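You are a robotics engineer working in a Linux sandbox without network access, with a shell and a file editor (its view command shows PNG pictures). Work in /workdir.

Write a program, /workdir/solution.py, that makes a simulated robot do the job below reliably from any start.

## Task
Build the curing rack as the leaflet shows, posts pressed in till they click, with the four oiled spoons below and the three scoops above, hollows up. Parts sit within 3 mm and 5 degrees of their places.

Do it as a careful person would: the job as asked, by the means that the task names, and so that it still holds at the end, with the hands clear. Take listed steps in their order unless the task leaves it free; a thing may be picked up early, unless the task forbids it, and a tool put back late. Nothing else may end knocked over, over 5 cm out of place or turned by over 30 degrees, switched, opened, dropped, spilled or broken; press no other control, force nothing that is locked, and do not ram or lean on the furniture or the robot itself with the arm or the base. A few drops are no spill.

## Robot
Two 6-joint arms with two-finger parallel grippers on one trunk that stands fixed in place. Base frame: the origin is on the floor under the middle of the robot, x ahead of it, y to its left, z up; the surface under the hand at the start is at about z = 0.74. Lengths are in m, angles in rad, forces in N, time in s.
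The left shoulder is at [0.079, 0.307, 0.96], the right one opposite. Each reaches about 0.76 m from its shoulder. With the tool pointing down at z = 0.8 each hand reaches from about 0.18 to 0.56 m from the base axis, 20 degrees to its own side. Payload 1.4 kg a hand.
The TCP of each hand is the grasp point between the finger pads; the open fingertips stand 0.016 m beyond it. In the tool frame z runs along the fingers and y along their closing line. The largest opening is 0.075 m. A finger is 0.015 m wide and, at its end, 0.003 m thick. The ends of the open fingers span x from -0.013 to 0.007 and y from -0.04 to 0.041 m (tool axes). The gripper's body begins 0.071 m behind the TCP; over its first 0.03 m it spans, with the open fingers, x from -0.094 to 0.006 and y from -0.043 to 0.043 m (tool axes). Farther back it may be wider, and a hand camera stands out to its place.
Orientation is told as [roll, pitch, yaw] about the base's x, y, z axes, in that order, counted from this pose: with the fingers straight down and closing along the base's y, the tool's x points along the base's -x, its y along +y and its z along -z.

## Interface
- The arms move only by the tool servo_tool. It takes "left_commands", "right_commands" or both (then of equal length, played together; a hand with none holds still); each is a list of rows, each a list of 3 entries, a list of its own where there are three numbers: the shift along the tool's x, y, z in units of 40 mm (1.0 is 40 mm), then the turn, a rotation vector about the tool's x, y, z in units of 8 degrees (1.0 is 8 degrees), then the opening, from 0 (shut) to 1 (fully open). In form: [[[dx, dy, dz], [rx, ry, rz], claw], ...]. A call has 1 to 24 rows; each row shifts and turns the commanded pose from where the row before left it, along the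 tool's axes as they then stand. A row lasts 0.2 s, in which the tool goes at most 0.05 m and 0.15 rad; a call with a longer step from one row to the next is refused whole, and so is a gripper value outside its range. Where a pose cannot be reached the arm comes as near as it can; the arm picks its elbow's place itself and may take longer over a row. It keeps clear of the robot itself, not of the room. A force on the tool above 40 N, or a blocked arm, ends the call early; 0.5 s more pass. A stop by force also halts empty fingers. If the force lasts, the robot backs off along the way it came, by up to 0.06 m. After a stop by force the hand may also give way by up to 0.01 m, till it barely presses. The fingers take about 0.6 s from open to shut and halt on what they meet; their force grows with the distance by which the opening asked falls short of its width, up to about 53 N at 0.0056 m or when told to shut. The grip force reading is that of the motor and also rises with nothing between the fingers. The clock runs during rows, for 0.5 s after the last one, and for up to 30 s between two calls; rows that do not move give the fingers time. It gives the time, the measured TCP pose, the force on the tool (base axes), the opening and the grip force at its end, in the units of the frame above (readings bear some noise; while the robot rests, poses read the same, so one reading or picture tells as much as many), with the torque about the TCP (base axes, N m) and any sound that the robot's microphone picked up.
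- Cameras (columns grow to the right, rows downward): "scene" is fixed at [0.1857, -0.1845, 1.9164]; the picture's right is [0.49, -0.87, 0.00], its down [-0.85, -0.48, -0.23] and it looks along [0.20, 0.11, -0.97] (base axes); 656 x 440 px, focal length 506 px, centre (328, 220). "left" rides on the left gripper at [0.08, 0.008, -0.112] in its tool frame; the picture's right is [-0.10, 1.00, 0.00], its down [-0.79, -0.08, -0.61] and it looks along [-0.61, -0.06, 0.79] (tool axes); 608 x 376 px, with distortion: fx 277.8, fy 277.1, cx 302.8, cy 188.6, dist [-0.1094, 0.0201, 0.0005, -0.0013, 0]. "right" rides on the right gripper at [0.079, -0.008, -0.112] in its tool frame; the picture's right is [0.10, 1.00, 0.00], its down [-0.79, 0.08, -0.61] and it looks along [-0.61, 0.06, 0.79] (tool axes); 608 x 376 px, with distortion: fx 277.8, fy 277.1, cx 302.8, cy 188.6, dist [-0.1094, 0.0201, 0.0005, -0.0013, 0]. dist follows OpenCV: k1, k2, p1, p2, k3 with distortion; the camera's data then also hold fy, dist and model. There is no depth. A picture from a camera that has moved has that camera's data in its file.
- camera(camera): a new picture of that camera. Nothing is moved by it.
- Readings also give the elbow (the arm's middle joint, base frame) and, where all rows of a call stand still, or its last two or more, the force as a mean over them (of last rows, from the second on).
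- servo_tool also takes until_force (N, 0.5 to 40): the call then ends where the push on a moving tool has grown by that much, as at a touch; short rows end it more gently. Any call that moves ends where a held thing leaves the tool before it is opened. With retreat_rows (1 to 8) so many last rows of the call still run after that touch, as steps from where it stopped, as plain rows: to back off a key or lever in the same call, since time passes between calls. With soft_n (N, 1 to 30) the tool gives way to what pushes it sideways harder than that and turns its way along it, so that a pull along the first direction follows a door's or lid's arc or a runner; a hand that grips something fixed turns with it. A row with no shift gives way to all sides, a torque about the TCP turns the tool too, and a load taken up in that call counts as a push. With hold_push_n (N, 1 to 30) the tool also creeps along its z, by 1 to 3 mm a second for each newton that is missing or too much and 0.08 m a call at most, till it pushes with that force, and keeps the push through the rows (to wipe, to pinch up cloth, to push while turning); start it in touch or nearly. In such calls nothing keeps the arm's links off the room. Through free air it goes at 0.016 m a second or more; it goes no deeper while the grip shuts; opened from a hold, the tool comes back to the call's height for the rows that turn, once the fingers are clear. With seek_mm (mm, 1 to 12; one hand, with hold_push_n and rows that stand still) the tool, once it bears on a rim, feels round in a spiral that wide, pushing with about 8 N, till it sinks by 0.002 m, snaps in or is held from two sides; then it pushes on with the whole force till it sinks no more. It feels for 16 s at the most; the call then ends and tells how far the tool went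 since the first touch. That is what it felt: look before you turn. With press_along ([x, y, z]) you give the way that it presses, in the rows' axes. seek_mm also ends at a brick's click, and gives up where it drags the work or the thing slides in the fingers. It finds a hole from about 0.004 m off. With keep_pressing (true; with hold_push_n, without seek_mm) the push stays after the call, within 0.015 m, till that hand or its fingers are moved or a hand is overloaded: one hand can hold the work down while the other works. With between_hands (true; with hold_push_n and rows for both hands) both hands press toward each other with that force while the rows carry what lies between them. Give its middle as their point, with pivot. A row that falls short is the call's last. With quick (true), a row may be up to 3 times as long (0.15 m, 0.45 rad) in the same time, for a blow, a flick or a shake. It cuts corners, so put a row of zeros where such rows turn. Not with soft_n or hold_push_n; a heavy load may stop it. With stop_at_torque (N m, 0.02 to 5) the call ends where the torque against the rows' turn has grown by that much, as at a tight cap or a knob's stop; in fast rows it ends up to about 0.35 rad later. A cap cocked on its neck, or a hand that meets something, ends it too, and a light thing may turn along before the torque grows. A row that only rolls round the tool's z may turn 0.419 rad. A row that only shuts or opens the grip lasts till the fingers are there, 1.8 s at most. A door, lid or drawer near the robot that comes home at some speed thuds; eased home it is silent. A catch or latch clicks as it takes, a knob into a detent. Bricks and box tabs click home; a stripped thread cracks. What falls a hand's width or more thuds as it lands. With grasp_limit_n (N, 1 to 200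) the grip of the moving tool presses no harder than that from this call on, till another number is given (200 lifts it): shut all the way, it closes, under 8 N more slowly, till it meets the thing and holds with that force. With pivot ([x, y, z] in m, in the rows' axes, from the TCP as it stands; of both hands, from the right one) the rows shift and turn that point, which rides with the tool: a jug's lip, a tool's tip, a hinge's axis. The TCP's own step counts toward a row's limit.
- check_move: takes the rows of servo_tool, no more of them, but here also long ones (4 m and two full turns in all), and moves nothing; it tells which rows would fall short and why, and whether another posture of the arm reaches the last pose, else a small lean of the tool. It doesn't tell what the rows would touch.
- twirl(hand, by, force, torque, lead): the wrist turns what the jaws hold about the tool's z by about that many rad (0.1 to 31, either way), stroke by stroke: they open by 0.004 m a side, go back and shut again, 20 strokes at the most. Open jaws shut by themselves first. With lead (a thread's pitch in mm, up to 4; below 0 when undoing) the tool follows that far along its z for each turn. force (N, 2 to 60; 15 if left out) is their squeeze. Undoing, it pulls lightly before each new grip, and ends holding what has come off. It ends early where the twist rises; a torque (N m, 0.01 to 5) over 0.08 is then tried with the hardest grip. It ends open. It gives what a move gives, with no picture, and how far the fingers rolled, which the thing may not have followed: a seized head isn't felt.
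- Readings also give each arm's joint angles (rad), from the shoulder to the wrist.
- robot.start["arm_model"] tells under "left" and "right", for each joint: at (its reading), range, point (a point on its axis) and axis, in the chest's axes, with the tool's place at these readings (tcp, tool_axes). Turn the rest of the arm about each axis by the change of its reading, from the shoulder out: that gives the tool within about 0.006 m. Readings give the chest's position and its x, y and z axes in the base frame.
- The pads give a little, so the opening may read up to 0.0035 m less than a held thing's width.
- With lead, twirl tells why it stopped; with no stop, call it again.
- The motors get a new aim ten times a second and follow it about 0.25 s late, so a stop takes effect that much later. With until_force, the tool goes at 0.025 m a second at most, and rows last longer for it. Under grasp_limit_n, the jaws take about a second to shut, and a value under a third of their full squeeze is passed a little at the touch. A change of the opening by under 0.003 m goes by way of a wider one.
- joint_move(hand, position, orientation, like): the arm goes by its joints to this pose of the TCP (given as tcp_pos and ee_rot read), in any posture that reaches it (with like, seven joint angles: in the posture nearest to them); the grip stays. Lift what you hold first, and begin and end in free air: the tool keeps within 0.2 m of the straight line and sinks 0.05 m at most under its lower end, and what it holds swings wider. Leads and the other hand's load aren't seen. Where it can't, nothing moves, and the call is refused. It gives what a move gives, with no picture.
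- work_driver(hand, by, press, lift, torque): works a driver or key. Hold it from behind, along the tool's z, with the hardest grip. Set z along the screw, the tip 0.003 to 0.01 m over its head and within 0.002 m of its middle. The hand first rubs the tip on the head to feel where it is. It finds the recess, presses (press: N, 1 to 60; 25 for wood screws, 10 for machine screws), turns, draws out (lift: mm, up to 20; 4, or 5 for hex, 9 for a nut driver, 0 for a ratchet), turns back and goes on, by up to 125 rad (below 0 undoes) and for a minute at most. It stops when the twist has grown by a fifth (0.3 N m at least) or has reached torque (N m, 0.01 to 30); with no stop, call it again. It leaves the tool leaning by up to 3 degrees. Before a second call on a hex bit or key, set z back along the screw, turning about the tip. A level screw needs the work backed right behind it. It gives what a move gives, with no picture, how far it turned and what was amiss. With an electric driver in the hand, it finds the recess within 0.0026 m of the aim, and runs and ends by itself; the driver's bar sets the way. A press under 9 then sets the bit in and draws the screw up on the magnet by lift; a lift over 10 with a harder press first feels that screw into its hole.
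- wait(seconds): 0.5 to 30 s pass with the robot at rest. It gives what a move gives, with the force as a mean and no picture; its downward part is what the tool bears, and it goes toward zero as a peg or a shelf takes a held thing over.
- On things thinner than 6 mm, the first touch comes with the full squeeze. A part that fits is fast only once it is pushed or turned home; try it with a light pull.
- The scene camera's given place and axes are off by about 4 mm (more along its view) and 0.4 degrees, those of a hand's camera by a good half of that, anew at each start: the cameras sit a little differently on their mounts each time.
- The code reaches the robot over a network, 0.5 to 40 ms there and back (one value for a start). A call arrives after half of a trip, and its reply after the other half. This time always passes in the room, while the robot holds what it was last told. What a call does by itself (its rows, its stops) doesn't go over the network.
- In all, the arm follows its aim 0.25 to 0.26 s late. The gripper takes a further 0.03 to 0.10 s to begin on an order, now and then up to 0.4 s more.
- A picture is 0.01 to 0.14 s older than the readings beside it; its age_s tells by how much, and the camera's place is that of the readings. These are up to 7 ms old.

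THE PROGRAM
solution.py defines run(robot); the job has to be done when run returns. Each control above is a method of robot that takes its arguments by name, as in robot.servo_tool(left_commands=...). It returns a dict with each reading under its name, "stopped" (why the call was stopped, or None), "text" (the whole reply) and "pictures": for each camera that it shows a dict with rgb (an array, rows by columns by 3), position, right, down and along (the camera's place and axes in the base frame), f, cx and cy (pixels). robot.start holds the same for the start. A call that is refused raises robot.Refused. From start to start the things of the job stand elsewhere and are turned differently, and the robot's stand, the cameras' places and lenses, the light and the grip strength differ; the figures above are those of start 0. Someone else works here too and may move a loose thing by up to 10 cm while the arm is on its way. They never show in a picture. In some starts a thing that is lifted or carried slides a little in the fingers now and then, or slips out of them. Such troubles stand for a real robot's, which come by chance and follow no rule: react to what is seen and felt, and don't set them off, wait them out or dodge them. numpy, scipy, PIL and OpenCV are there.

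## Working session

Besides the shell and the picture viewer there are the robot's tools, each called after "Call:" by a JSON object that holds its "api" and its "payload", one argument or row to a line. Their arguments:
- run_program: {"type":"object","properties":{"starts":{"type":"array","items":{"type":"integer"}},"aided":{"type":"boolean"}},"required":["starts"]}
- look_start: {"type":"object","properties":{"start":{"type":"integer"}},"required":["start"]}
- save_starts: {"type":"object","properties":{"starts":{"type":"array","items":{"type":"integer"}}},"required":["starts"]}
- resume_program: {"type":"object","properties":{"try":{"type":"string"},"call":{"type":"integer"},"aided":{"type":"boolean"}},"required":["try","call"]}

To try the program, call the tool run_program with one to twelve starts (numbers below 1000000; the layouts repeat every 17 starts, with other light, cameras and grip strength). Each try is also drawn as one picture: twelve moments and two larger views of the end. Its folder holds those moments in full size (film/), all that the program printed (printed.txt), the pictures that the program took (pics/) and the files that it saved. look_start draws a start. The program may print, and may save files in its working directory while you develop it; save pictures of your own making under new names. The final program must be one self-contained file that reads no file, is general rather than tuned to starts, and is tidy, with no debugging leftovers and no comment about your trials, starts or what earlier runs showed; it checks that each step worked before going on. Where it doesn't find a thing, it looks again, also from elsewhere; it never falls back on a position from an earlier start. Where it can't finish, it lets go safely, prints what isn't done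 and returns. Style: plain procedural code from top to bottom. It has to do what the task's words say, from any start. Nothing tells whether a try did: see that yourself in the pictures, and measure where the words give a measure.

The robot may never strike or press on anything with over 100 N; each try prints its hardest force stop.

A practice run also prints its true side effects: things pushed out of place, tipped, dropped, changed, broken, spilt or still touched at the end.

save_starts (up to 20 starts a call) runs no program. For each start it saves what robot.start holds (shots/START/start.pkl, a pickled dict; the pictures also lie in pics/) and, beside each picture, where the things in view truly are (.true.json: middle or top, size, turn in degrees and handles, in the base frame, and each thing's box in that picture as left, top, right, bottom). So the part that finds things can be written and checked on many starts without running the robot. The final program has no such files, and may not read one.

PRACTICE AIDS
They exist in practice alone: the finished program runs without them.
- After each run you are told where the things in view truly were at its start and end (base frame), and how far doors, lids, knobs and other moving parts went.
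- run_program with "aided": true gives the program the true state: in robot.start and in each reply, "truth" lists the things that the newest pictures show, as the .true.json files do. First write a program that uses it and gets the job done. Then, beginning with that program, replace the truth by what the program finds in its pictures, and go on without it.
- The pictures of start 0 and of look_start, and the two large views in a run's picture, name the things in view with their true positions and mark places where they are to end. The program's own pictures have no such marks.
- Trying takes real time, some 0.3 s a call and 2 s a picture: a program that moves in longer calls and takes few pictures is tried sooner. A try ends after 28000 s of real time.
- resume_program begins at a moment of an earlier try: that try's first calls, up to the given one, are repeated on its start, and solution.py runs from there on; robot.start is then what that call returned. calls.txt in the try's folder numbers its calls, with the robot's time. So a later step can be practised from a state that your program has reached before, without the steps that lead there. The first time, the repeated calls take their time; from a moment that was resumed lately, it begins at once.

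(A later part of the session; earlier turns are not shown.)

```bash
cd /workdir; cat src/10_head.py src/90_run.py
```

```text
"""Builds the curing rack: posts, spoon combs, spoons, spacers, scoop combs, scoops.

Lengths are in mm and the table top is z = 0. The outlines of the known parts are fitted to
the pictures of the hand cameras. One Gaussian estimate holds the poses of all things together
with the errors of both arms, so every picture also calibrates the arm that took it. Each part
is carried to its place with a grasp that is planned against this estimate; where no single
grasp will do, the part is put down on the way and gripped anew, also by the other hand.
"""
import cv2
import numpy as np
from scipy.linalg import block_diag
from scipy.ndimage import distance_transform_edt
from scipy.optimize import linear_sum_assignment
from scipy.spatial import ConvexHull
from scipy.spatial.transform import Rotation

DEG = np.pi / 180
TABLE_HEIGHT = 740.0
SIDE = {"left": 1, "right": -1}
OTHER = {"left": "right", "right": "left"}


# ---------------------------------------------------------------- poses

def turn(axis, angle):
    """Poses (one for each angle) turned about the x, y or z axis."""
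    angle = np.asarray(angle, float)
    result = np.tile(np.eye(4), angle.shape + (1, 1))
    i, j = (axis + 1) % 3, (axis + 2) % 3
    result[..., i, i] = result[..., j, j] = np.cos(angle)
    result[..., j, i] = np.sin(angle)
    result[..., i, j] = -np.sin(angle)
    return result


def shift(x=0.0, y=0.0, z=0.0):
    offset = np.stack(np.broadcast_arrays(x, y, z), -1)
    result = np.tile(np.eye(4), offset.shape[:-1] + (1, 1))
    result[..., :3, 3] = offset
    return result


def inverse(pose):
    result = pose.copy()
    result[..., :3, :3] = np.swapaxes(pose[..., :3, :3], -1, -2)
    result[..., :3, 3:] = -result[..., :3, :3] @ pose[..., :3, 3:]
    return result


def apply(pose, points):
    return points @ np.swapaxes(pose[..., :3, :3], -1, -2) + pose[..., None, :3, 3]


def motion(twist):
    """The pose for a shift and a rotation vector."""
    result = shift(*twist[:3])
    result[:3, :3] = cv2.Rodrigues(np.array(twist[3:], float))[0]
    return result


def twist_of(pose):
    return np.r_[pose[:3, 3], Rotation.from_matrix(pose[:3, :3]).as_rotvec()]


def adjoint(pose):
    """Expresses small motions of the frame at pose in the frame that pose is given in."""
    result = np.zeros((6, 6))
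    result[:3, :3] = result[3:, 3:] = pose[:3, :3]
    x, y, z = pose[:3, 3]
    result[:3, 3:] = np.array([[0, -z, y], [z, 0, -x], [-y, x, 0]]) @ pose[:3, :3]
    return result


def length(vectors):
    return np.sqrt(np.einsum("...i,...i", vectors, vectors))


def unit(vectors):
    return vectors / (length(vectors)[..., None] + 1e-12)


def grid(*axes):
    """All combinations of the values, as one array for each axis."""
    return [a.ravel() for a in np.meshgrid(*axes, indexing="ij")]


def aim(x, y, z, yaw=0.0, tilt=0.0):
    """A tool pose: fingers down, leant forward by tilt and then turned by yaw (degrees)."""
    return shift(x, y, z) @ turn(2, yaw * DEG) @ turn(1, np.pi - tilt * DEG)


# ---------------------------------------------------------------- the arms

JOINT_AXES = (2, 1, 1, 1, 0, 2)
LINKS = shift(*np.array([[20, 0, 0], [0, 0, 264], [-60, 0, 245], [0, 0, 74], [0, 0, 0],
                         [44, 0, 166.3]]).T)
JOINT_LOW = np.array([-2.583, -1.535, 0.45, -1.535, -1.535, -2.059])
JOINT_HIGH = np.array([2.583, 2.059, 3.054, 1.535, 1.535, 2.059])
LINK_WEIGHTS = 9.81 * np.array([0.15, 1.47, 0.98, 0.46, 0.35, 0.75])
LINK_CENTRES = np.array([[0, 0, 0], [0, 0, 130], [-50, 0, 120], [0, 0, 50], [0, 0, 20], [0, 0, 60]])
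SAG = np.array([0, 0.04, 0.04, 0.33, 0.5, 0]) * DEG
BACKLASH = np.array([0, 0.04, 0, 0.1, 0.07, 0]) * DEG


def joint_frames(base, angles):
    """The frames of the six joints and then of the tool."""
    frames = []
    for i, axis in enumerate(JOINT_AXES):
        frames.append(base @ turn(axis, angles[..., i]))
        base = frames[-1] @ LINKS[i]
    return frames + [base]


def joint_angles(base, tool):
    """The joint angles for tool poses, and how far (rad) they keep inside their ranges."""
    wrist = inverse(base) @ tool @ inverse(LINKS[5])
    swing = np.arctan2(wrist[..., 1, 3], wrist[..., 0, 3])
    wrist = turn(2, -swing) @ wrist
    lean = -np.arcsin(np.clip(wrist[..., 1, 2], -1, 1))
    pitch = np.arctan2(wrist[..., 0, 2], wrist[..., 2, 2]) % (2 * np.pi)
    rest = turn(0, -lean) @ turn(1, -pitch) @ wrist
    roll = np.arctan2(rest[..., 1, 0], rest[..., 0, 0])
    out = wrist[..., 0, 3] - 20 - 74 * np.sin(pitch)
    up = wrist[..., 2, 3] - 74 * np.cos(pitch)
    upper, fore, crook = 264, np.hypot(60, 245), np.arctan2(60, 245)
    cosine = (out ** 2 + up ** 2 - upper ** 2 - fore ** 2) / (2 * upper * fore)
    bend = np.arccos(np.clip(cosine, -1, 1))
    lift = np.arctan2(out, up) - np.arctan2(fore * np.sin(bend), upper + fore * np.cos(bend))
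    angles = np.stack([swing, lift, bend + crook, pitch - lift - bend - crook, lean, roll], -1)
    slack = np.minimum(angles - JOINT_LOW, JOINT_HIGH - angles).min(-1)
    return angles, slack - np.maximum(cosine - 1, 0)


def joint_loads(angles):
    """The torques (N m) with which gravity turns the joints."""
    frames = joint_frames(np.eye(4), angles)
    centres = np.array([apply(f, c[None])[0] for f, c in zip(frames, LINK_CENTRES)])
    torques = np.zeros(6)
    for i, axis in enumerate(JOINT_AXES):
        x, y, _ = LINK_WEIGHTS[i:] @ (centres[i:] - frames[i][:3, 3])
        torques[i] = frames[i][:3, axis] @ [-y, x, 0]
    return torques / 1000


def droop(angles):
    """How far gravity bends each joint beyond its reading."""
    loads = joint_loads(angles)
    return SAG * loads + BACKLASH * np.tanh(loads / 0.05)


def levers(frames, point):
    """How each joint moves a point that rides on the tool."""
    return np.array([np.cross(f[:3, axis], point - f[:3, 3]) for f, axis in zip(frames, JOINT_AXES)])


# ---------------------------------------------------------------- the job

BEDDED_SIGMA = np.array([2.5, 0.8, 0.2, 1.5 * DEG, 0.3 * DEG, 1 * DEG])


def misplacement(thing, goal):
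    """How far a thing is from sitting at a goal: the distance of its middle, and the angle in degrees."""
    shape, offsets = SHAPES[goal["kind"]], inverse(goal_pose(goal) @ GRIPS[goal["kind"]]["spins"]) @ world_pose(thing)
    angles = Rotation.from_matrix(offsets[:, :3, :3]).magnitude()
    offset, middle = offsets[angles.argmin()], (shape["low"] + shape["high"]) / 2
    angle = np.arccos(min(offset[2, 2], 1)) if goal["kind"] in ("post", "spacer") else angles.min()
    return length(apply(offset, middle[None])[0] - middle), angle / DEG


def is_done(state, goal):
    """Whether a part sits at a goal. Parts on the posts cannot be off by a little, so they get more leeway."""
    thing = occupant(state, goal, 15)
    if thing is None or goal["kind"] == "post":
        return bool(thing and thing["fast"])
    distance, angle = misplacement(thing, goal)
    limits = np.array([4.5, 9] if goal["threaded"] else [1.9, 3.6]) * (1 + 0.12 * min(thing["failures"], 4))
    return distance < limits[0] and angle < limits[1]


def confirm(state, thing):
    """Looks at a thing from close by. If it doesn't show where it should, it is lost."""
    thing["seen"] = False
    look_at(state, middle_of(thing), 2, 210, [thing])
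    if is_among(thing, state["things"]) and not thing["seen"]:
        forget(state, thing)


def inspect(state, parts):
    """Looks at parts on the rack from afar, and closer at a comb, spoon or scoop that didn't show."""
    kind = parts[0]["kind"]
    for part in parts:
        part["seen"] = False
        if kind in CARVED:
            part["fast"] = False
            loosen(state, part, BEDDED_SIGMA)
    middle = np.mean([middle_of(part) for part in parts], 0)
    look_at(state, middle, 2 if kind in CARVED + ("post",) else 1, focus=parts)
    for part in parts:
        if kind in CARVED + COMBS and is_among(part, state["things"]) and not part["seen"]:
            confirm(state, part)


def do_step(state, goals):
    """Puts the parts of one step of the leaflet in place and checks them. Tells whether they all sit well."""
    kind = goals[0]["kind"]
    for _ in range(3 * len(goals) + 8):
        if state["lost"] or state["board"]["adrift"] or kind in missing(state):
            look_for(state, kind)
        parts = [part for part in (occupant(state, goal, 15) for goal in goals) if part]
        done = sum(is_done(state, goal) for goal in goals)
        if done == len(goals) or kind in CARVED and done < len(parts):
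            inspect(state, parts)
        waiting = [goal for goal in goals if not is_done(state, goal)]
        if not waiting:
            for goal in goals:
                occupant(state, goal, 15)["fast"] = True
            return True
        if not all(is_among(part, state["things"]) for part in parts):
            continue
        waiting.sort(key=lambda goal: kind == "post" or occupant(state, goal, 15) is None)
        for post in leaning(posts_through(state, waiting[0])):
            straighten(state, post)
        settled = [occupant(state, goal, 15) for goal in goals if is_done(state, goal)]
        things = [thing for thing in things_of(state, kind) if not is_among(thing, settled)]
        if occupant(state, waiting[0], 15):
            things = [occupant(state, waiting[0], 15)]
            things[0]["failures"] += 1
        choice = plan_fetch(state, things, waiting) if things else None
        if choice is None:
            for thing in things[:2]:
                confirm(state, thing)
        elif pick(state, choice):
            deliver(state, choice["hand"], waiting[0])
        else:
            choice["thing"]["failures"] += 1
    return False


def urgent_pick(state, thing, step):
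    """How to pick up a thing that the rack will stand over or before by a step of the leaflet; else None."""
    cost, choice = easiest_pick(state, thing)
    later, points = with_rack(state, step), apply(world_pose(thing), LOAD_BALLS[thing["kind"]][:, :3])
    covered = room(later, points, 0.0, state["things"])[0] < min(10, room(state, points, 0.0, state["things"])[0])
    return choice if covered or easiest_pick(later, thing)[0] > cost + 6 else None


def clear_the_way(state):
    """Moves the parts that will be hard to get at once the rack stands."""
    for step, goals in list(enumerate(job_steps(state["board"])))[1:]:
        kind = goals[0]["kind"]
        for _ in range(5):
            if state["lost"] or kind in missing(state):
                look_for(state, kind)
            choice = next(filter(None, (urgent_pick(state, thing, step) for thing in things_of(state, kind))), None)
            if choice is None:
                break
            if pick(state, choice):
                set_aside(state, choice["hand"])


def run(robot):
    state = new_state(robot)
    for hand, tool in state["tools"].items():
        drive(state, hand, [reach_for(tool, PARK[hand])[0]], 45)
    views = survey(state)
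    if not take_stock(state, views):
        views = survey(state)
        if not take_stock(state, views):
            print("Nothing is done: the board was not found.")
            return
    if missing(state):
        find_parts(state, views, True)
    map_obstacles(state, views)
    take_readings(state, state["reply"])
    clear_the_way(state)
    posts, bowl_comb, handle_comb, spoons, spacers, *upper_tier = job_steps(state["board"])
    steps = [posts, bowl_comb, handle_comb, spoons, spacers, spoons] + upper_tier  # spoons: checked before they are covered
    while steps and do_step(state, steps[0]):
        steps.pop(0)
    for hand in SIDE:
        park(state, hand)
    undone = dict.fromkeys(goals[0]["kind"] for goals in steps)
    print("These steps are not done: " + ", ".join(undone) + "." if undone else "The rack is built.")
```

```bash
cd /workdir; cat src/60_move.py src/70_watch.py
```

```text
# ---------------------------------------------------------------- moving the arms

STIFFNESS = np.array([360, 360, 360, 10, 10, 10]) * 1000.0
SWEEP = np.array([500, 500, 400, 280, 200, 120])
STILL = [[0.0, 0.0, 0.0], [0.0, 0.0, 0.0]]
SAFE_GAP = 14.0
BEARING_FORCE = 13.0
PARK = {hand: aim(220, 430 * side, 280, 20 * side, 10) for hand, side in SIDE.items()}


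def call(state, hand, rows, **options):
    """Sends rows to one arm and takes the readings. Tells whether they ran to their end."""
    tool = state["tools"][hand]
    for i in range(0, len(rows), 24):
        reply = state["robot"].servo_tool(**{hand + "_commands": rows[i:i + 24]}, **options)
        take_readings(state, reply)
        listen(state, reply)
        barred = "out of reach" in reply["text"]
        if reply["stopped"] or barred:
            tool.update(command=read_pose(reply, hand), aim=tool["angles"])
            tool["barred"] += [tool["pose"][:3, 3]] * barred
            return False
    return True


def drive(state, hand, postures, pace, free=True, **options):
    """Moves an arm through postures, at most pace mm a row. Tells whether nothing stopped it.

    In free air the move is reckoned from where the arm stands, which makes up for its lag;
    in touch with something, from where it was last sent.
    """
    tool = state["tools"][hand]
    path = [tool["angles"] if free else tool["aim"]]
    for posture in postures:
        angles = readings_for(tool, posture)
        path += list(np.linspace(path[-1], angles, int(abs(angles - path[-1]).max() / 0.02) + 2)[1:])
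    path = np.array(path)
    poses = joint_frames(tool["base"], path)[-1]
    turns = Rotation.from_matrix((inverse(poses[:-1]) @ poses[1:])[:, :3, :3]).magnitude()
    effort = np.maximum(length(np.diff(poses[:, :3, 3], axis=0)) / pace, turns / min(0.135, pace / 200))
    effort = np.r_[0, np.cumsum(effort + 1e-9)]
    speeds = np.ones(int(effort[-1]) + 3)
    speeds[[1, -2, 0, -1]] = 0.7, 0.7, 0.3, 0.3
    marks = np.r_[0, np.cumsum(speeds)] / speeds.sum() * effort[-1]
    poses = joint_frames(tool["base"], np.stack([np.interp(marks, effort, joint) for joint in path.T], -1))[-1]
    poses[:, :3, :3] = poses[:, :3, :3] @ (poses[0, :3, :3].T @ tool["command"][:3, :3])
    steps = [twist_of(step) for step in inverse(poses[:-1]) @ poses[1:]]
    rows = [[list(s[:3] / 40), list(s[3:] / (8 * DEG)), tool["claw"]] for s in steps]
    tool.update(command=poses[-1], aim=path[-1])
    return call(state, hand, rows + [STILL + [tool["claw"]]], **options)


def set_claw(state, hand, opening, **options):
    tool = state["tools"][hand]
    tool["claw"] = float(np.clip(opening / 75, 0, 1))
    return call(state, hand, [STILL + [tool["claw"]]] * 2, **options)


def straight(tool, start, end):
    """The postures along a straight line between two tool poses, as far as it is within reach."""
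    twist = twist_of(inverse(start) @ end)
    count = int(max(length(twist[:3]) / 7, length(twist[3:]) / 0.04)) + 1
    angles, slack = reach_for(tool, np.array([start @ motion(twist * k / count) for k in range(count + 1)]))
    within = np.logical_and.accumulate(slack >= min(slack[0] - 0.002, 0.02))
    return angles[within]


def working_point(tool):
    """The point in the tool's axes whose place matters most: the foot of its load, if it has one."""
    return tool["held"]["pose"][:3, 3] if tool["held"] else np.zeros(3)


def slide(state, hand, pose, pace=15.0, free=True, **options):
    """Moves the tool along a straight line. Tells whether nothing stopped it."""
    tool = state["tools"][hand]
    start = joint_frames(true_base(tool), true_angles(tool) + (not free) * (tool["aim"] - tool["angles"]))[-1]
    postures = straight(tool, start, pose)
    return drive(state, hand, postures[min(1, len(postures) - 1):], pace, free, **options)


def nudge(state, hand, offset, spin=(0, 0, 0), pace=5.0):
    """Shifts the working point from where it stands, and turns the tool about it."""
    tool = state["tools"][hand]
    point = tool["pose"] @ shift(*working_point(tool))
    change = shift(*point[:3, 3]) @ motion(np.r_[offset, spin]) @ shift(*-point[:3, 3])
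    return slide(state, hand, change @ tool["pose"], pace)


def borne(state, hand):
    """Whether something pushes the tool up harder than the friction of the joints would."""
    return state["reply"][hand + "_wrist_force"][2] > BEARING_FORCE


def lower(state, hand, pose):
    """Goes down to a tool pose in short steps that keep the working point on its line, till something bears it."""
    tool = state["tools"][hand]
    for _ in range(int(miss(tool, pose)[2] / 4) + 3):
        x, y, z = miss(tool, pose)
        if z < 0.8 or not nudge(state, hand, [-x / 2, -y / 2, -min(z, 4)], -0.5 * askew(tool, pose)):
            break
        if borne(state, hand) or askew(tool, pose, 2)[:2].any():
            break


def miss(tool, pose):
    """How far the working point is from where it would be at a tool pose."""
    return ((tool["pose"] - pose) @ np.r_[working_point(tool), 1])[:3]


def askew(tool, pose, leeway=1.0):
    """How far the tool is turned from a pose, about those of the table's axes where it is too far."""
    turned = twist_of(tool["pose"] @ inverse(pose))[3:]
    long_load = tool["held"] is not None and tool["held"]["kind"] in COMBS
    return turned * (abs(turned) > leeway * DEG * np.array([1.3, 1.3, 0.45 if long_load else 1.3]))


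def aligned(tool, pose, within, leeway=1.0):
    return length(miss(tool, pose) * [1, 1, 0.5]) < within * leeway and not askew(tool, pose, leeway).any()


def settle(state, hand, pose, within):
    """Corrects the tool's place in small moves till it is aligned with a pose.

    The joints stick and then jump, so a move makes up for only a share of the miss.
    The share grows along an axis in which the arm doesn't yield.
    """
    tool = state["tools"][hand]
    if length(miss(tool, pose)) > 6 or askew(tool, pose, 2).any():
        slide(state, hand, pose, 5)
    axes, shares, last = turn(2, tool["angles"][0])[:3, :3], np.full(3, 0.5), np.zeros(3)
    for _ in range(12):
        off = miss(tool, pose) @ axes
        shares = np.select([off * last > 0.6 * last ** 2, off * last < 0], [np.minimum(1.5 * shares, 1.3), 0.4], shares)
        last = off
        if borne(state, hand):
            pose = shift(z=1.5) @ pose
            nudge(state, hand, [0, 0, 3])
        elif aligned(tool, pose, within) or not nudge(state, hand, -axes @ (shares * off), -0.8 * askew(tool, pose)):
            break


def swing(start, end):
    return np.linspace(start, end, int(abs(end - start) @ SWEEP / 22) + 2)


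def margins(state, tool, postures):
    """The least room that the arm and its load have in each posture."""
    opening = tool["opening"] if tool["held"] else 75 * tool["claw"]
    return np.minimum(*clearance(state, tool, postures, opening, load=tool["held"]))


def ways_out(state, tool, pose):
    """Paths from a tool pose to open space: straight up, then lifting the shoulder."""
    column = straight(tool, pose, shift(z=180) @ pose)
    rooms = margins(state, tool, column)
    fine = np.logical_and.accumulate(rooms >= min(rooms[0] - 3, 6))
    ways = []
    for top in sorted({min(i, fine.sum() - 1) for i in (0, 4, 9, 16, 26)}):
        for lift in (0, 0.15, 0.35, 0.6):
            arc = swing(column[top], column[top] - [0, lift, 0, 0, 0, 0])[1:]
            gaps = margins(state, tool, arc)
            if gaps[-1] >= SAFE_GAP and gaps.min() >= min(rooms[top] - 0.5, SAFE_GAP):
                ways.append(np.vstack([column[:top + 1], arc]))
    return ways


def plan_route(state, tool, pose):
    """Postures that take the arm and its load to a tool pose with room to spare, or None."""
    def span(*postures):
        return length(np.diff(np.vstack(postures), axis=0) * SWEEP).sum()

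    def clear(start, end):
        return margins(state, tool, swing(start, end)).min() >= SAFE_GAP

    outs, ins = ways_out(state, tool, tool["pose"]), [way[::-1] for way in ways_out(state, tool, pose)]
    pairs = sorted(((out, back) for out in outs for back in ins), key=lambda pair: span(*pair))
    for out, back in pairs[:12] + pairs[12::max(1, len(pairs) // 40)]:
        if clear(out[-1], back[0]):
            return np.vstack([out, back])
    for _ in range(150 * bool(pairs)):
        out, back = pairs[state["random"].integers(len(pairs))]
        via = (out[-1] + back[0]) / 2 + state["random"].normal(0, 0.35, 6) - [0, 0.3, 0, 0, 0, 0]
        if reach_for(tool, joint_frames(true_base(tool), via)[-1])[1] > 0.1 and clear(out[-1], via) and clear(via, back[0]):
            return np.vstack([out, via, back])
    return None


def back_off(state, hand):
    """Takes an arm that is hemmed in a little way to where it has more room."""
    tool = state["tools"][hand]
    offsets = np.array(grid((-20, 0, 20), (-20, 0, 20), (0, 20)))
    poses = shift(*offsets[..., None] * [0.25, 0.5, 0.75, 1]) @ tool["pose"]
    angles, slack = reach_for(tool, poses)
    rooms = margins(state, tool, angles)
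    slide(state, hand, poses[(rooms.min(1) + rooms[:, -1] - 100 * (slack[:, -1] < 0.03)).argmax(), -1], 8)


def park(state, hand):
    """Takes an arm out of the other one's way, unless it is already. Tells whether it is."""
    return any(length(state["tools"][hand]["pose"][:3, 3] - PARK[hand][:3, 3]) < 40 or travel(state, hand, PARK[hand])
               for _ in range(3))


def travel(state, hand, pose, opening=None):
    """Takes an arm to a tool pose, after parking the other one. Tells whether it got there."""
    tool = state["tools"][hand]
    if pose is not PARK[hand] and not park(state, OTHER[hand]):
        return False
    for _ in range(3):
        if not ways_out(state, tool, tool["pose"]):
            back_off(state, hand)
    if opening is not None:
        tool["claw"] = min(opening / 75, 1)
    route = plan_route(state, tool, pose)
    if route is None:
        return False
    tight = np.flatnonzero(margins(state, tool, route) >= SAFE_GAP)[-1]
    if drive(state, hand, route[1:tight + 1], 28.0 if tool["held"] else 40.0) and drive(state, hand, route[tight:], 15.0):
        return length(tool["pose"][:3, 3] - pose[:3, 3]) < 12
    back_off(state, hand)
    if holds(state, hand):
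        look(state, hand, [tool["held"]])
    return False


def photograph(state, hand):
    """Takes a picture. An arm that has crept on since its last readings is read anew."""
    tool, reply = state["tools"][hand], state["robot"].camera(camera=hand)
    listen(state, reply)
    picture = reply["pictures"][hand]
    if length((read_camera(picture) - read_pose(state["reply"], hand) @ tool["mount"])[:3, 3]) > 3:
        call(state, hand, [STILL + [tool["claw"]]])
    return new_view(state, hand, picture)


# ---------------------------------------------------------------- keeping track

DRIFT_SIGMA = np.array([0.1, 0.1, 0.05, 0.03 * DEG, 0.03 * DEG, 0.05 * DEG])
NUDGE_SIGMA = np.array([5, 5, 0.05, 0.02 * DEG, 0.02 * DEG, 4 * DEG])
TUMBLE_SIGMA = np.array([4, 4, 3, 6 * DEG, 6 * DEG, 5 * DEG])
GRIP_SIGMA = np.array([0.7, 0.3, 0.8, 0.7 * DEG, 1 * DEG, 1 * DEG])
SLIP_SIGMA = np.array([5, 0.3, 5, 1.5 * DEG, 9 * DEG, 1.5 * DEG])
LEAN_SIGMA = np.array([0.1, 0.1, 0.1, 2.5 * DEG, 2.5 * DEG, 0])
SHUT = 1.5
SURVEY = {
    "left": [(440, 40, 190, 60, -20), (440, 40, 230, -30, 15), (480, 160, 230, -120, -20),
             (400, 460, 230, -30, 0), (240, 460, 230, -30, -20), (360, 460, 280, 30, 15),
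             (440, 400, 280, 60, 15), (400, 340, 280, 120, -20)],
    "right": [(360, 40, 230, -60, -20), (480, -260, 190, 90, -20), (400, -260, 280, 120, -20),
              (280, -380, 280, 30, 15), (280, -320, 230, 0, -10), (480, -320, 280, 0, 15),
              (400, -380, 280, -60, 15), (400, -380, 280, -120, -20)]}
OUTLOOKS = aim(*grid(np.arange(200, 561, 45), np.arange(-560, 561, 70), (130, 190, 250),
                     np.arange(-120, 121, 30), (-20, 0, 20)))


def allow_for_a_move(state, thing, size=1.0):
    """Loosens a thing in the ways in which it can have moved."""
    if in_hand(thing):
        loosen(state, thing, size * SLIP_SIGMA, thing["parent"]["pose"])
    elif thing["kind"] == "post" and thing["parent"]:
        loosen(state, thing, size * LEAN_SIGMA)
    else:
        flat = thing["parent"] is None and thing["kind"] not in CARVED and thing["pose"][2, 2] > 0.999
        loosen(state, thing, size * (NUDGE_SIGMA if flat else TUMBLE_SIGMA), shift(*middle_of(thing)))


def forget(state, thing):
    state["lost"].append(middle_of(thing) * [1, 1, 0])
    remove_thing(state, thing)


def holds(state, hand):
    """Whether the hand still has its load; if not, the load counts as lost."""
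    tool = state["tools"][hand]
    if tool["held"] and tool["opening"] < SHUT:
        forget(state, tool["held"])
        tool["held"] = None
    return tool["held"] is not None


def measure_moved(state, thing, view):
    """Fits a thing as having moved; a load that fits badly is also tried as swung round.

    Gives the best fit and the pose that it begins from.
    """
    start, tries = thing["pose"], []
    for angle in (0, -12, 12, -25, 25, -40, 40):
        thing["pose"] = turn(1, angle * DEG) @ start
        tries.append((measure(state, thing, view, size_sigma=0.012 * in_hand(thing)), thing["pose"]))
        if not in_hand(thing) or support_of(tries[-1][0]) > (0.7 if angle else 0.55):
            break
    thing["pose"] = start
    return max(tries, key=lambda entry: support_of(entry[0]) * evidence_of(entry[0]))


def support_of(fit):
    return fit["support"] if fit else 0


def evidence_of(fit):
    """The length of outline, in pixels, that a picture bears out."""
    return fit["support"] * fit["shown"] if fit else 0


def reconsider(state, thing, view):
    """Decides whether a thing has stayed, has moved a little or is gone. Gives how well it fits.

    The notches of a comb look all alike from close by, so one that has moved is looked for anew.
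    """
    carved_load = in_hand(thing) and thing["kind"] in CARVED
    stayed, covariance = measure(state, thing, view, size_sigma=0.04 * carved_load), state["covariance"].copy()
    allow_for_a_move(state, thing)
    moved, start = measure_moved(state, thing, view)
    if support_of(moved) > max(0.55, support_of(stayed) + 0.13) and evidence_of(moved) > max(40, evidence_of(stayed)):
        thing["pose"] = start
        accept(state, moved)
        ground(state, thing)
        thing["seen"] = True
        if thing["kind"] in COMBS and thing["parent"] is None and length(moved["twist"][:3]) > 5:
            forget(state, thing)
            return 0
    else:
        state["covariance"] = covariance
        if support_of(stayed) > 0.45:
            accept(state, stayed)
            thing["seen"] |= evidence_of(stayed) > 40
    support = max(support_of(stayed), support_of(moved))
    if thing is state["board"]:
        return support if stayed and stayed["shown"] > 200 else None
    like, unlike = presence(state, thing, view)
    if unlike > max(15, like) and support < 0.55 and not in_hand(thing) and not thing["fast"]:
        forget(state, thing)
    return support


def look(state, hand, focus=()):
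    """Takes a picture and brings the estimate in line with it.

    A thing that fits badly, or is in focus, is also tried as having moved.
    """
    tool, board, view = state["tools"][hand], state["board"], photograph(state, hand)
    camera = world_pose(tool["camera"])
    shown = []
    for thing, pose in stage(state, view):
        if thing["slot"] is not None and thing["kind"] != "leaflet":
            points = apply(inverse(camera) @ pose, SHAPES[thing["kind"]]["points"])
            size = (in_picture(view, project(view, points), 3) / length(points) * (length(points) < 520)).sum()
            if size > 0.05:
                shown.append((-size, len(shown), thing))
    for finger in tool["fingers"] * (tool["opening"] > 55):
        fit = measure(state, finger, view)
        if support_of(fit) > 0.45:
            accept(state, fit)
    doubtful, rack_stands = [], False
    for _, _, thing in sorted(shown):
        loosen(state, thing, DRIFT_SIGMA * (0.3 if thing["fast"] or in_hand(thing) else 1))
        fit = None if is_among(thing, focus) or in_hand(thing) else measure(state, thing, view)
        if support_of(fit) > 0.6 and fit["surprise"] < 20:
            accept(state, fit)
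            rack_stands |= is_among(board, (thing, thing["parent"])) and fit["shown"] > 100
        elif is_among(thing, focus) or in_hand(thing):
            doubtful.append(thing)
        elif fit and fit["shown"] > 60 and (thing["kind"] == "post" or not thing["fast"]):
            doubtful.append(thing)
    board["adrift"] &= not rack_stands
    for thing in sorted(doubtful, key=lambda t: t["parent"] is not None):
        if is_among(thing, state["things"]) and not (thing["parent"] is board and board["adrift"]):
            support = reconsider(state, thing, view)
            if thing is board and support is not None:
                board["adrift"] = support < 0.4 and not rack_stands
    return view


def belied(state, thing, view):
    """Whether a close view shows plainly that a thing doesn't lie as it is thought to. Posts show too faintly."""
    fit = measure(state, thing, view) if thing["kind"] != "post" else None
    return fit is not None and fit["shown"] > 150 and fit["support"] < 0.27


def look_at(state, point, count, distance=260.0, focus=()):
    """Pictures of a point from several sides, by whichever hand sees it best."""
    options = []
    for hand, tool in state["tools"].items():
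        eyes = OUTLOOKS @ tool["mount"]
        x, y, z = apply(inverse(eyes), point[None])[:, 0].T
        x, y, sight = x / np.maximum(z, 1), y / np.maximum(z, 1), point - eyes[:, :3, 3]
        costs = (x / 0.5) ** 2 + ((y + 0.25) / 0.2) ** 2 + ((length(sight) - distance) / 70) ** 2
        costs += 8 * (1 + unit(sight)[:, 2]) + 2 * (length(tool["pose"][:3, 3] - PARK[hand][:3, 3]) < 40)
        costs += 0.5 * strain(tool, OUTLOOKS, 0)[1] + length(OUTLOOKS[:, :3, 3] - tool["pose"][:3, 3]) / 300
        costs += state["random"].uniform(0, 1, len(costs))
        best = np.argsort(costs)[:200]
        best = best[costs[best] < np.inf]
        best = best[margins(state, tool, reach_for(tool, OUTLOOKS[best])[0]) >= SAFE_GAP] if len(best) else best
        options += [[costs[i], hand, OUTLOOKS[i], unit(sight[i])] for i in best]
    views = []
    for _ in range(min(count + 3, len(options))):
        _, hand, pose, sight = min(options, key=lambda option: option[0])
        for option in options:
            option[0] += 8 * np.exp(-(length(option[3] - sight) / 0.4) ** 2) + 2 * (option[1] != hand)
        if travel(state, hand, pose, None if state["tools"][hand]["held"] else 75):
            views.append(look(state, hand, focus))
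        if len(views) == count:
            break
    return views


def survey(state):
    """Pictures of the whole table, taken from high above it."""
    views = []
    for hand, places in SURVEY.items():
        tool = state["tools"][hand]
        for pose in [aim(*place) for place in places]:
            if "field" in state:
                if travel(state, hand, pose, None if tool["held"] else 75):
                    views.append(look(state, hand))
            else:
                drive(state, hand, [reach_for(tool, pose)[0]], 45)
                views.append(photograph(state, hand))
        if "field" not in state:
            drive(state, hand, [reach_for(tool, PARK[hand])[0]], 45)
    return views


def identify(state, views):
    """Finds a board that was moved, and the missing things, in some views."""
    if state["board"]["adrift"] and find_board(state, views, 2):
        state["board"]["adrift"] = False
    if missing(state) and views:
        find_parts(state, views, True)
    take_readings(state, state["reply"])


def look_for(state, kind):
    """Looks for lost things where they were last, and all over the table if one of a kind stays missing."""
    views = []
    spots = state["lost"] + [middle_of(state["board"])] * int(state["board"]["adrift"])
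    for i, spot in enumerate(spots):
        if all(length(spot - earlier) > 80 for earlier in spots[:i]):
            views += look_at(state, spot, 3, 330)
    state["lost"] = []
    identify(state, views)
    if (state["board"]["adrift"] or kind in missing(state)) and state["surveys"] < 4:
        state["surveys"] += 1
        identify(state, views + survey(state))
```

```bash
cd /workdir; cat src/80_handle.py
```

```text
# ---------------------------------------------------------------- handling parts

HOVER = 4.0
COMB_SWING_SIGMA = np.array([0.5, 0, 1, 0, 4 * DEG, 0])
MOST_LEAN = 2.2
END_ON_BIAS = 0.6  # a scoop lies so much farther along than the hand's camera makes it seem


def way_up(pose):
    """The steepest way in which open fingers at a tool pose draw off what lies between them."""
    return unit([0, 0, 1] - pose[2, 1] * pose[:3, 1] - abs(pose[2, 1]) * pose[:3, 2])


def rise(state, hand, least):
    """Goes up out of a contact by at least so much, and on till the hand and its load are clear."""
    tool = state["tools"][hand]
    if not tool["held"] and abs(tool["pose"][2, 1]) > 0.15:
        slide(state, hand, shift(*25 * way_up(tool["pose"])) @ tool["pose"], 8, False)
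    start = tool["pose"]
    column = straight(tool, start, shift(z=130) @ start)
    heights = joint_frames(true_base(tool), column)[-1][:, 2, 3] - start[2, 3]
    clear = (heights >= least) & (margins(state, tool, column) > 9)
    height = heights[clear.argmax()] if clear.any() else min(heights[-1], least + 60)
    slide(state, hand, shift(z=3) @ start, 8, False)
    slide(state, hand, shift(z=height) @ start, 12, False)


def grasp(state, choice):
    """Shuts a hand on a thing. Gives the poses that it may have in the tool; none if it was missed."""
    hand, thing = choice["hand"], choice["thing"]
    tool, kind, planned = state["tools"][hand], thing["kind"], world_pose(thing) @ choice["grip"]

    def over(height):
        return shift(*height * way_up(planned)) @ world_pose(thing) @ choice["grip"]

    def still_there():
        view = look(state, hand, [thing])
        if is_among(thing, state["things"]) and not thing["fast"] and belied(state, thing, view):
            state["missed"].append(planned)
            forget(state, thing)
        change = twist_of(inverse(planned) @ over(0))
        return is_among(thing, state["things"]) and length(change / np.repeat([6, 12 * DEG], 3)) < 1

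    top = apply(world_pose(thing), SHAPES[kind]["corners"])[:, 2].max()
    height = min(top + 30 - planned[2, 3], 60)
    if not travel(state, hand, over(height), choice["opening"]):
        state["missed"].append(planned)
        return []
    if not still_there():
        return []
    slide(state, hand, over(height - 5))
    arrived = slide(state, hand, over(0), until_force=24) and still_there() and aligned(tool, over(0), 2, 4)
    if arrived:
        settle(state, hand, over(0), 1.5)
    if arrived and length(miss(tool, over(0))) < 5:
        set_claw(state, hand, 0)
        if choice["widths"][0] < tool["opening"] < choice["widths"][1]:
            found = inverse(tool["pose"]) @ world_pose(thing)
            poses = [squared(found, choice, share) for share in np.linspace(1, 0, 1 + int(choice["skew"] / 12))]
            set_pose(state, thing, tool["pose"] @ poses[0], tool, GRIP_SIGMA, tool["pose"])
            if kind in CARVED:
                loosen(state, thing, np.array([0.5, 0.5, 1.5, 6 * DEG, 2 * DEG, 2 * DEG]))
            if choice["skew"]:
                loosen(state, thing, (5 if by_the_bowl(choice) else 2.5) * GRIP_SIGMA, tool["pose"])
            tool["held"] = thing
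            return poses + [pose @ shift(z=POST_LENGTH) @ turn(0, np.pi) for pose in poses if thing["tumbled"]]
        allow_for_a_move(state, thing)
        if tool["opening"] < SHUT and not thing["fast"]:
            forget(state, thing)
        set_claw(state, hand, choice["opening"])
    state["missed"].append(planned)
    rise(state, hand, height)
    return []


def leave(state, hand, pose):
    """Goes down towards a tool pose till the load meets something and lets go of it. It then counts as lost."""
    tool = state["tools"][hand]
    slide(state, hand, pose, 8, until_force=18)
    set_claw(state, hand, tool["opening"] + 12)
    forget(state, tool["held"])
    tool["held"] = None
    rise(state, hand, 60)


def pick(state, choice):
    """Picks a thing up and looks how it sits in the hand. Tells whether the hand holds it."""
    hand, thing = choice["hand"], choice["thing"]
    poses, place = grasp(state, choice), state["tools"][hand]["pose"]
    if poses:
        thing.update(fast=False, doubtful=by_the_bowl(choice))
        rise(state, hand, 30)
    if not holds(state, hand):
        return False
    if len(poses) > 1:
        view, fits = photograph(state, hand), []
        for pose in poses:
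            thing["pose"] = pose
            fits.append(measure(state, thing, view, size_sigma=0.012))
        thing["pose"] = poses[np.argmax([support_of(fit) ** 2 * evidence_of(fit) for fit in fits])]
    if belied(state, thing, look(state, hand, [thing])):
        state["missed"].append(place)
        thing["doubtful"] = True
    return holds(state, hand)


def let_go(state, hand, goal):
    """Opens the hand on a thing that is down at a goal, rises and looks how it sits."""
    tool = state["tools"][hand]
    thing, pose = tool["held"], goal_pose(goal)
    sigma = np.array([1.2, 1.2, 1.2, 2 * DEG, 2 * DEG, 2 * DEG])
    if not goal["threaded"]:
        pose = shift(*(world_pose(thing) - pose)[:2, 3]) @ pose
        sigma[[2, 4]] = 0.4, 0.5 * DEG
    elif thing["kind"] == "post":
        pose = shift(z=POST_TRAVEL * (not thing["fast"])) @ pose
        sigma *= [0.25, 0.25, 0.35, 0.6, 0.6, 0] if thing["fast"] else 1
    elif thing["fast"]:
        sigma *= [0.7, 0.7, 0.35, 0.25, 0.25, 0.25]
    else:
        pose = world_pose(thing)
    set_claw(state, hand, tool["opening"] + 10)
    tool["held"] = None
    set_pose(state, thing, pose, goal["parent"], sigma)
    if goal["parent"]:
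        loosen(state, state["board"], NUDGE_SIGMA / 4)
    for post in posts_through(state, goal):
        allow_for_a_move(state, post, 0.3)
    rise(state, hand, 35)
    if goal.get("leant") or thing["doubtful"] and not goal["parent"]:
        forget(state, thing)
    look(state, hand, [thing, state["board"]])


def lean(post):
    """How far the top of a post on the board stands off the vertical through its hole, in the board's axes."""
    spots = np.array(POST_SPOTS)
    return (post["pose"] @ [0, 0, POST_LENGTH, 1])[:2] - spots[length(spots - post["pose"][:2, 3]).argmin()]


def posts_through(state, goal):
    """The posts onto which a part is threaded at a goal."""
    if not goal["threaded"] or goal["kind"] == "post":
        return []
    holes = apply(goal["pose"], np.array(SHAPES[goal["kind"]]["holes"])[:, :3])
    return [post for post in things_of(state, "post")
            if post["parent"] is goal["parent"] and length(holes[:, :2] - post["pose"][:2, 3]).min() < 10]


def over_posts(state, goal):
    """A goal moved sideways till the part's holes are over the tops of its posts, which may lean."""
    posts = posts_through(state, goal)
    if not posts:
        return goal
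    leans, middle = np.array([lean(post) for post in posts]), goal["pose"][:3, 3]
    arms = np.array([post["pose"][0, 3] - middle[0] for post in posts])
    yaw = arms @ leans[:, 1] / (arms @ arms) if len(posts) > 1 else 0
    return dict(goal, pose=shift(*leans.mean(0)) @ shift(*middle) @ turn(2, yaw) @ shift(*-middle) @ goal["pose"])


def leaning(posts):
    """Those of the posts that lean too far for a part to be threaded on."""
    return [post for post in posts if length(lean(post)) > MOST_LEAN * (1 + 0.25 * post["failures"])]


def carry_pose(tool, goal, height):
    """The tool pose that has the load so high over a goal."""
    return shift(z=height) @ goal_pose(goal) @ inverse(tool["held"]["pose"])


def height_over(thing, goal):
    """How high a thing is over a goal; for a comb, at its higher end."""
    ends = np.array([[-122, 0, 0], [122, 0, 0]]) * (thing["kind"] in COMBS)
    return apply(world_pose(thing) - goal_pose(goal), ends)[:, 2].max()


def line_up(state, hand, goal, height):
    """Looks and corrects till the load hangs at a height over a goal. Tells whether it does."""
    tool = state["tools"][hand]
    within = {"spacer": 1.2, "spoon": 0.9}.get(goal["kind"], 0.7) if goal["parent"] else 3.0
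    for attempt in range(5):
        if not holds(state, hand):
            return False
        look(state, hand, [tool["held"], state["board"]])
        pose = carry_pose(tool, over_posts(state, goal), height)
        if state["board"]["adrift"] or reach_for(tool, pose)[1] < 0.02 or length(miss(tool, pose)[:2]) > 25:
            return False
        if aligned(tool, pose, within, 1.1 + 0.3 * attempt):
            return True
        settle(state, hand, pose, within)
    return False


def feel(state, hand, goal):
    """How high the load is over a goal while it may be bearing on something, which bends the arm."""
    tool = state["tools"][hand]
    unsettle(state, tool, size=4)
    if tool["held"]["kind"] in COMBS:
        loosen(state, tool["held"], COMB_SWING_SIGMA, tool["pose"])
    look(state, hand, [tool["held"], state["board"]])
    unsettle(state, tool)
    return height_over(tool["held"], goal)


def engage(state, hand, goal):
    """Gets a post into its hole, or a comb or spacer onto the posts. Tells whether it is in."""
    tool = state["tools"][hand]
    thing, entry = tool["held"], goal["entry"]
    stages = {"post": [(8, 2.5)], "spacer": [(11, 5)]}.get(goal["kind"], [(10, 4.5), (22, 12)])
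    for attempt in range(5 if thing["kind"] == "post" else 2):
        aimed = dict(goal, pose=shift(*state["random"].normal(0, 1.2 * (attempt > 1), 2)) @ goal["pose"])
        allow_for_a_move(state, thing, 0.15)
        if not line_up(state, hand, aimed, entry + HOVER):
            return False
        aimed, snaps = over_posts(state, aimed), state["snaps"]
        for depth, enough in stages:
            lower(state, hand, carry_pose(tool, aimed, entry - depth))
            if not holds(state, hand):
                return False
            if state["snaps"] == snaps and not is_in(state, hand, aimed, enough):
                break
        else:
            return True
        if thing["kind"] == "post":
            allow_for_a_move(state, thing, 0.3)
            touch(state, thing, world_pose(thing)[:3, 3], BOARD_TOP)
            look(state, hand)
            if state["snaps"] > snaps or height_over(thing, goal) < entry - 4:
                return True
        slide(state, hand, carry_pose(tool, aimed, max(height_over(thing, goal), entry)), 5, False)
        slide(state, hand, carry_pose(tool, aimed, entry + 12), 8, False)
        for post in posts_through(state, goal):
            allow_for_a_move(state, post, 0.5)
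    return False


def is_in(state, hand, goal, depth):
    """Whether the load has gone so deep into its hole or onto its posts, and not down beside them."""
    tool = state["tools"][hand]
    height = feel(state, hand, goal)
    return -4 < height < goal["entry"] - depth and length(miss(tool, carry_pose(tool, goal, 0))[:2]) < 4.5


def press(state, hand, goal):
    """Pushes the post in the hand home with growing force, keeping it upright, till it clicks."""
    tool, snaps = state["tools"][hand], state["snaps"]
    for forces in ((7, 11, 15, 19, 23), (14, 21, 27, 33)):
        pose = carry_pose(tool, goal, POST_TRAVEL - 1)
        angles = reach_for(tool, pose)[0]
        give = levers(joint_frames(true_base(tool), angles), goal_pose(goal)[:3, 3])[:, 2] / STIFFNESS
        for force in forces:
            pushed = drive(state, hand, [angles - force * give], 10, False)
            if not pushed or state["snaps"] > snaps or length(miss(tool, pose)[:2]) > 4.5:
                break
        if not holds(state, hand):
            break
        drive(state, hand, [reach_for(tool, carry_pose(tool, goal, 0))[0]], 10, False)
        if state["snaps"] > snaps or not is_in(state, hand, goal, 2.5):
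            break


def stand_upright(state, hand, goal):
    """Turns the post in the hand about its foot, which is fast in its hole, till it stands upright."""
    post = state["tools"][hand]["held"]
    allow_for_a_move(state, post, 0.2)
    look(state, hand, [post, state["board"]])
    pinch = [0, 0, inverse(post["pose"])[2, 3], 1]
    for _ in range(4):
        off = ((world_pose(post) - goal_pose(goal)) @ pinch)[:3]
        if length(off[:2]) < 0.6 or not nudge(state, hand, [0, 0, 0], 0.8 * np.cross(off, [0, 0, 1]) / pinch[2]):
            break


def straighten(state, post):
    """Grips a post that leans in its hole, stands it upright and looks at it from two sides."""
    goal = min(job_steps(state["board"])[0], key=lambda goal: misplacement(post, goal)[0])
    _, choice = easiest_pick(state, post)
    post["failures"] += 1
    if choice and grasp(state, choice):
        stand_upright(state, choice["hand"], goal)
        if holds(state, choice["hand"]):
            let_go(state, choice["hand"], goal)
    look_at(state, middle_of(post), 2, 200, [post])


def plug(state, hand, goal):
    """Sets the post in the hand into a hole and, if the goal says so, presses it home. Tells whether it is in."""
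    tool, snaps = state["tools"][hand], state["snaps"]
    if not engage(state, hand, goal):
        return False
    slide(state, hand, carry_pose(tool, goal, POST_TRAVEL), 8, False)
    if holds(state, hand) and goal["press"] and state["snaps"] == snaps:
        press(state, hand, goal)
    if not holds(state, hand):
        return False
    if state["snaps"] == snaps:
        return is_in(state, hand, goal, 5)
    tool["held"]["fast"] = True
    stand_upright(state, hand, goal)
    return holds(state, hand)


def thread(state, hand, goal):
    """Slides the comb or spacer in the hand down the posts. Tells whether it is on them."""
    tool = state["tools"][hand]
    if not engage(state, hand, goal):
        return False
    for _ in range(3):
        slide(state, hand, carry_pose(tool, goal, 0), 8, False, until_force=24)
        if not holds(state, hand):
            return False
        height = feel(state, hand, goal)
        if height < 8:
            tool["held"]["fast"] = True
            break
        slide(state, hand, carry_pose(tool, goal, height), 5, False)
    return holds(state, hand)


def lay(state, hand, goal):
    """Lowers the thing in the hand onto the table, the board or its notches. Tells whether it is down."""
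    tool = state["tools"][hand]
    bedded = goal["parent"] and goal["kind"] in CARVED
    if bedded and goal["kind"] == "scoop":
        goal = dict(goal, pose=goal["pose"] @ shift(-END_ON_BIAS))
    if not line_up(state, hand, goal, goal["entry"] + HOVER):
        return False
    for _ in range(3):
        if bedded:
            lower(state, hand, carry_pose(tool, goal, 3.5))
            if not line_up(state, hand, goal, 3.5):
                return False
        lower(state, hand, carry_pose(tool, goal, 0))
        if not bedded or not holds(state, hand) or length(miss(tool, carry_pose(tool, goal, 0))[:2]) < 1.2:
            break
    return holds(state, hand) and feel(state, hand, goal) < 9


def put(state, hand, goal):
    """Sets the thing in the hand down at a goal and lets go. Tells whether it did."""
    tool = state["tools"][hand]
    thing = tool["held"]
    if not travel(state, hand, carry_pose(tool, goal, goal["entry"] + 14)) or not holds(state, hand):
        return False
    if not (lay if not goal["threaded"] else plug if thing["kind"] == "post" else thread)(state, hand, goal):
        if tool["held"] and height_over(thing, goal) < goal["entry"] + 2:
            rise(state, hand, 20)
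        return False
    let_go(state, hand, goal)
    return True


def deliver(state, hand, goal):
    """Takes the thing in the hand to its goal, or to a stopover if this grip won't do."""
    tool = state["tools"][hand]
    thing, badly_held, reluctance = tool["held"], tool["held"]["doubtful"], 0
    for _ in range(6):
        if state["board"]["adrift"]:
            look_for(state, None)
        if not holds(state, hand):
            return
        grip, place = inverse(thing["pose"])[None], goal
        costs = put_costs(state, hand, thing, goal, grip, 4)[0] + (np.inf if badly_held else 0)
        if costs.min() + reluctance > REGRIP_COST + 8:
            cost, _, _, spot = plan_stopover(state, thing, goal, [(hand, grip, np.zeros(1))])
            if cost + REGRIP_COST < costs.min() + reluctance:
                place, costs = spot, put_costs(state, hand, thing, spot, grip, 4)[0]
        if costs.min() == np.inf:
            break
        costs += state["random"].uniform(0, min(reluctance, 4), len(costs))
        if put(state, hand, dict(place, pose=place["pose"] @ GRIPS[thing["kind"]]["spins"][costs.argmin()])):
            return
        posts = posts_through(state, place)
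        thing["doubtful"] |= thing["kind"] in COMBS
        for post in posts:
            look_at(state, middle_of(post), 2, 200, [post])
        reluctance += 40 if leaning(posts) else 12
    set_aside(state, hand)


def set_aside(state, hand):
    """Puts the load down on any free spot of the table."""
    tool = state["tools"][hand]
    for _ in range(3):
        if not holds(state, hand):
            return
        thing = tool["held"]
        cost, spot = plan_set_down(state, hand, thing, inverse(thing["pose"]), tool["opening"])
        if cost < np.inf:
            put(state, hand, spot)
    if holds(state, hand):
        leave(state, hand, shift(z=-lowest_point(thing["kind"], world_pose(thing))[2]) @ tool["pose"])
```

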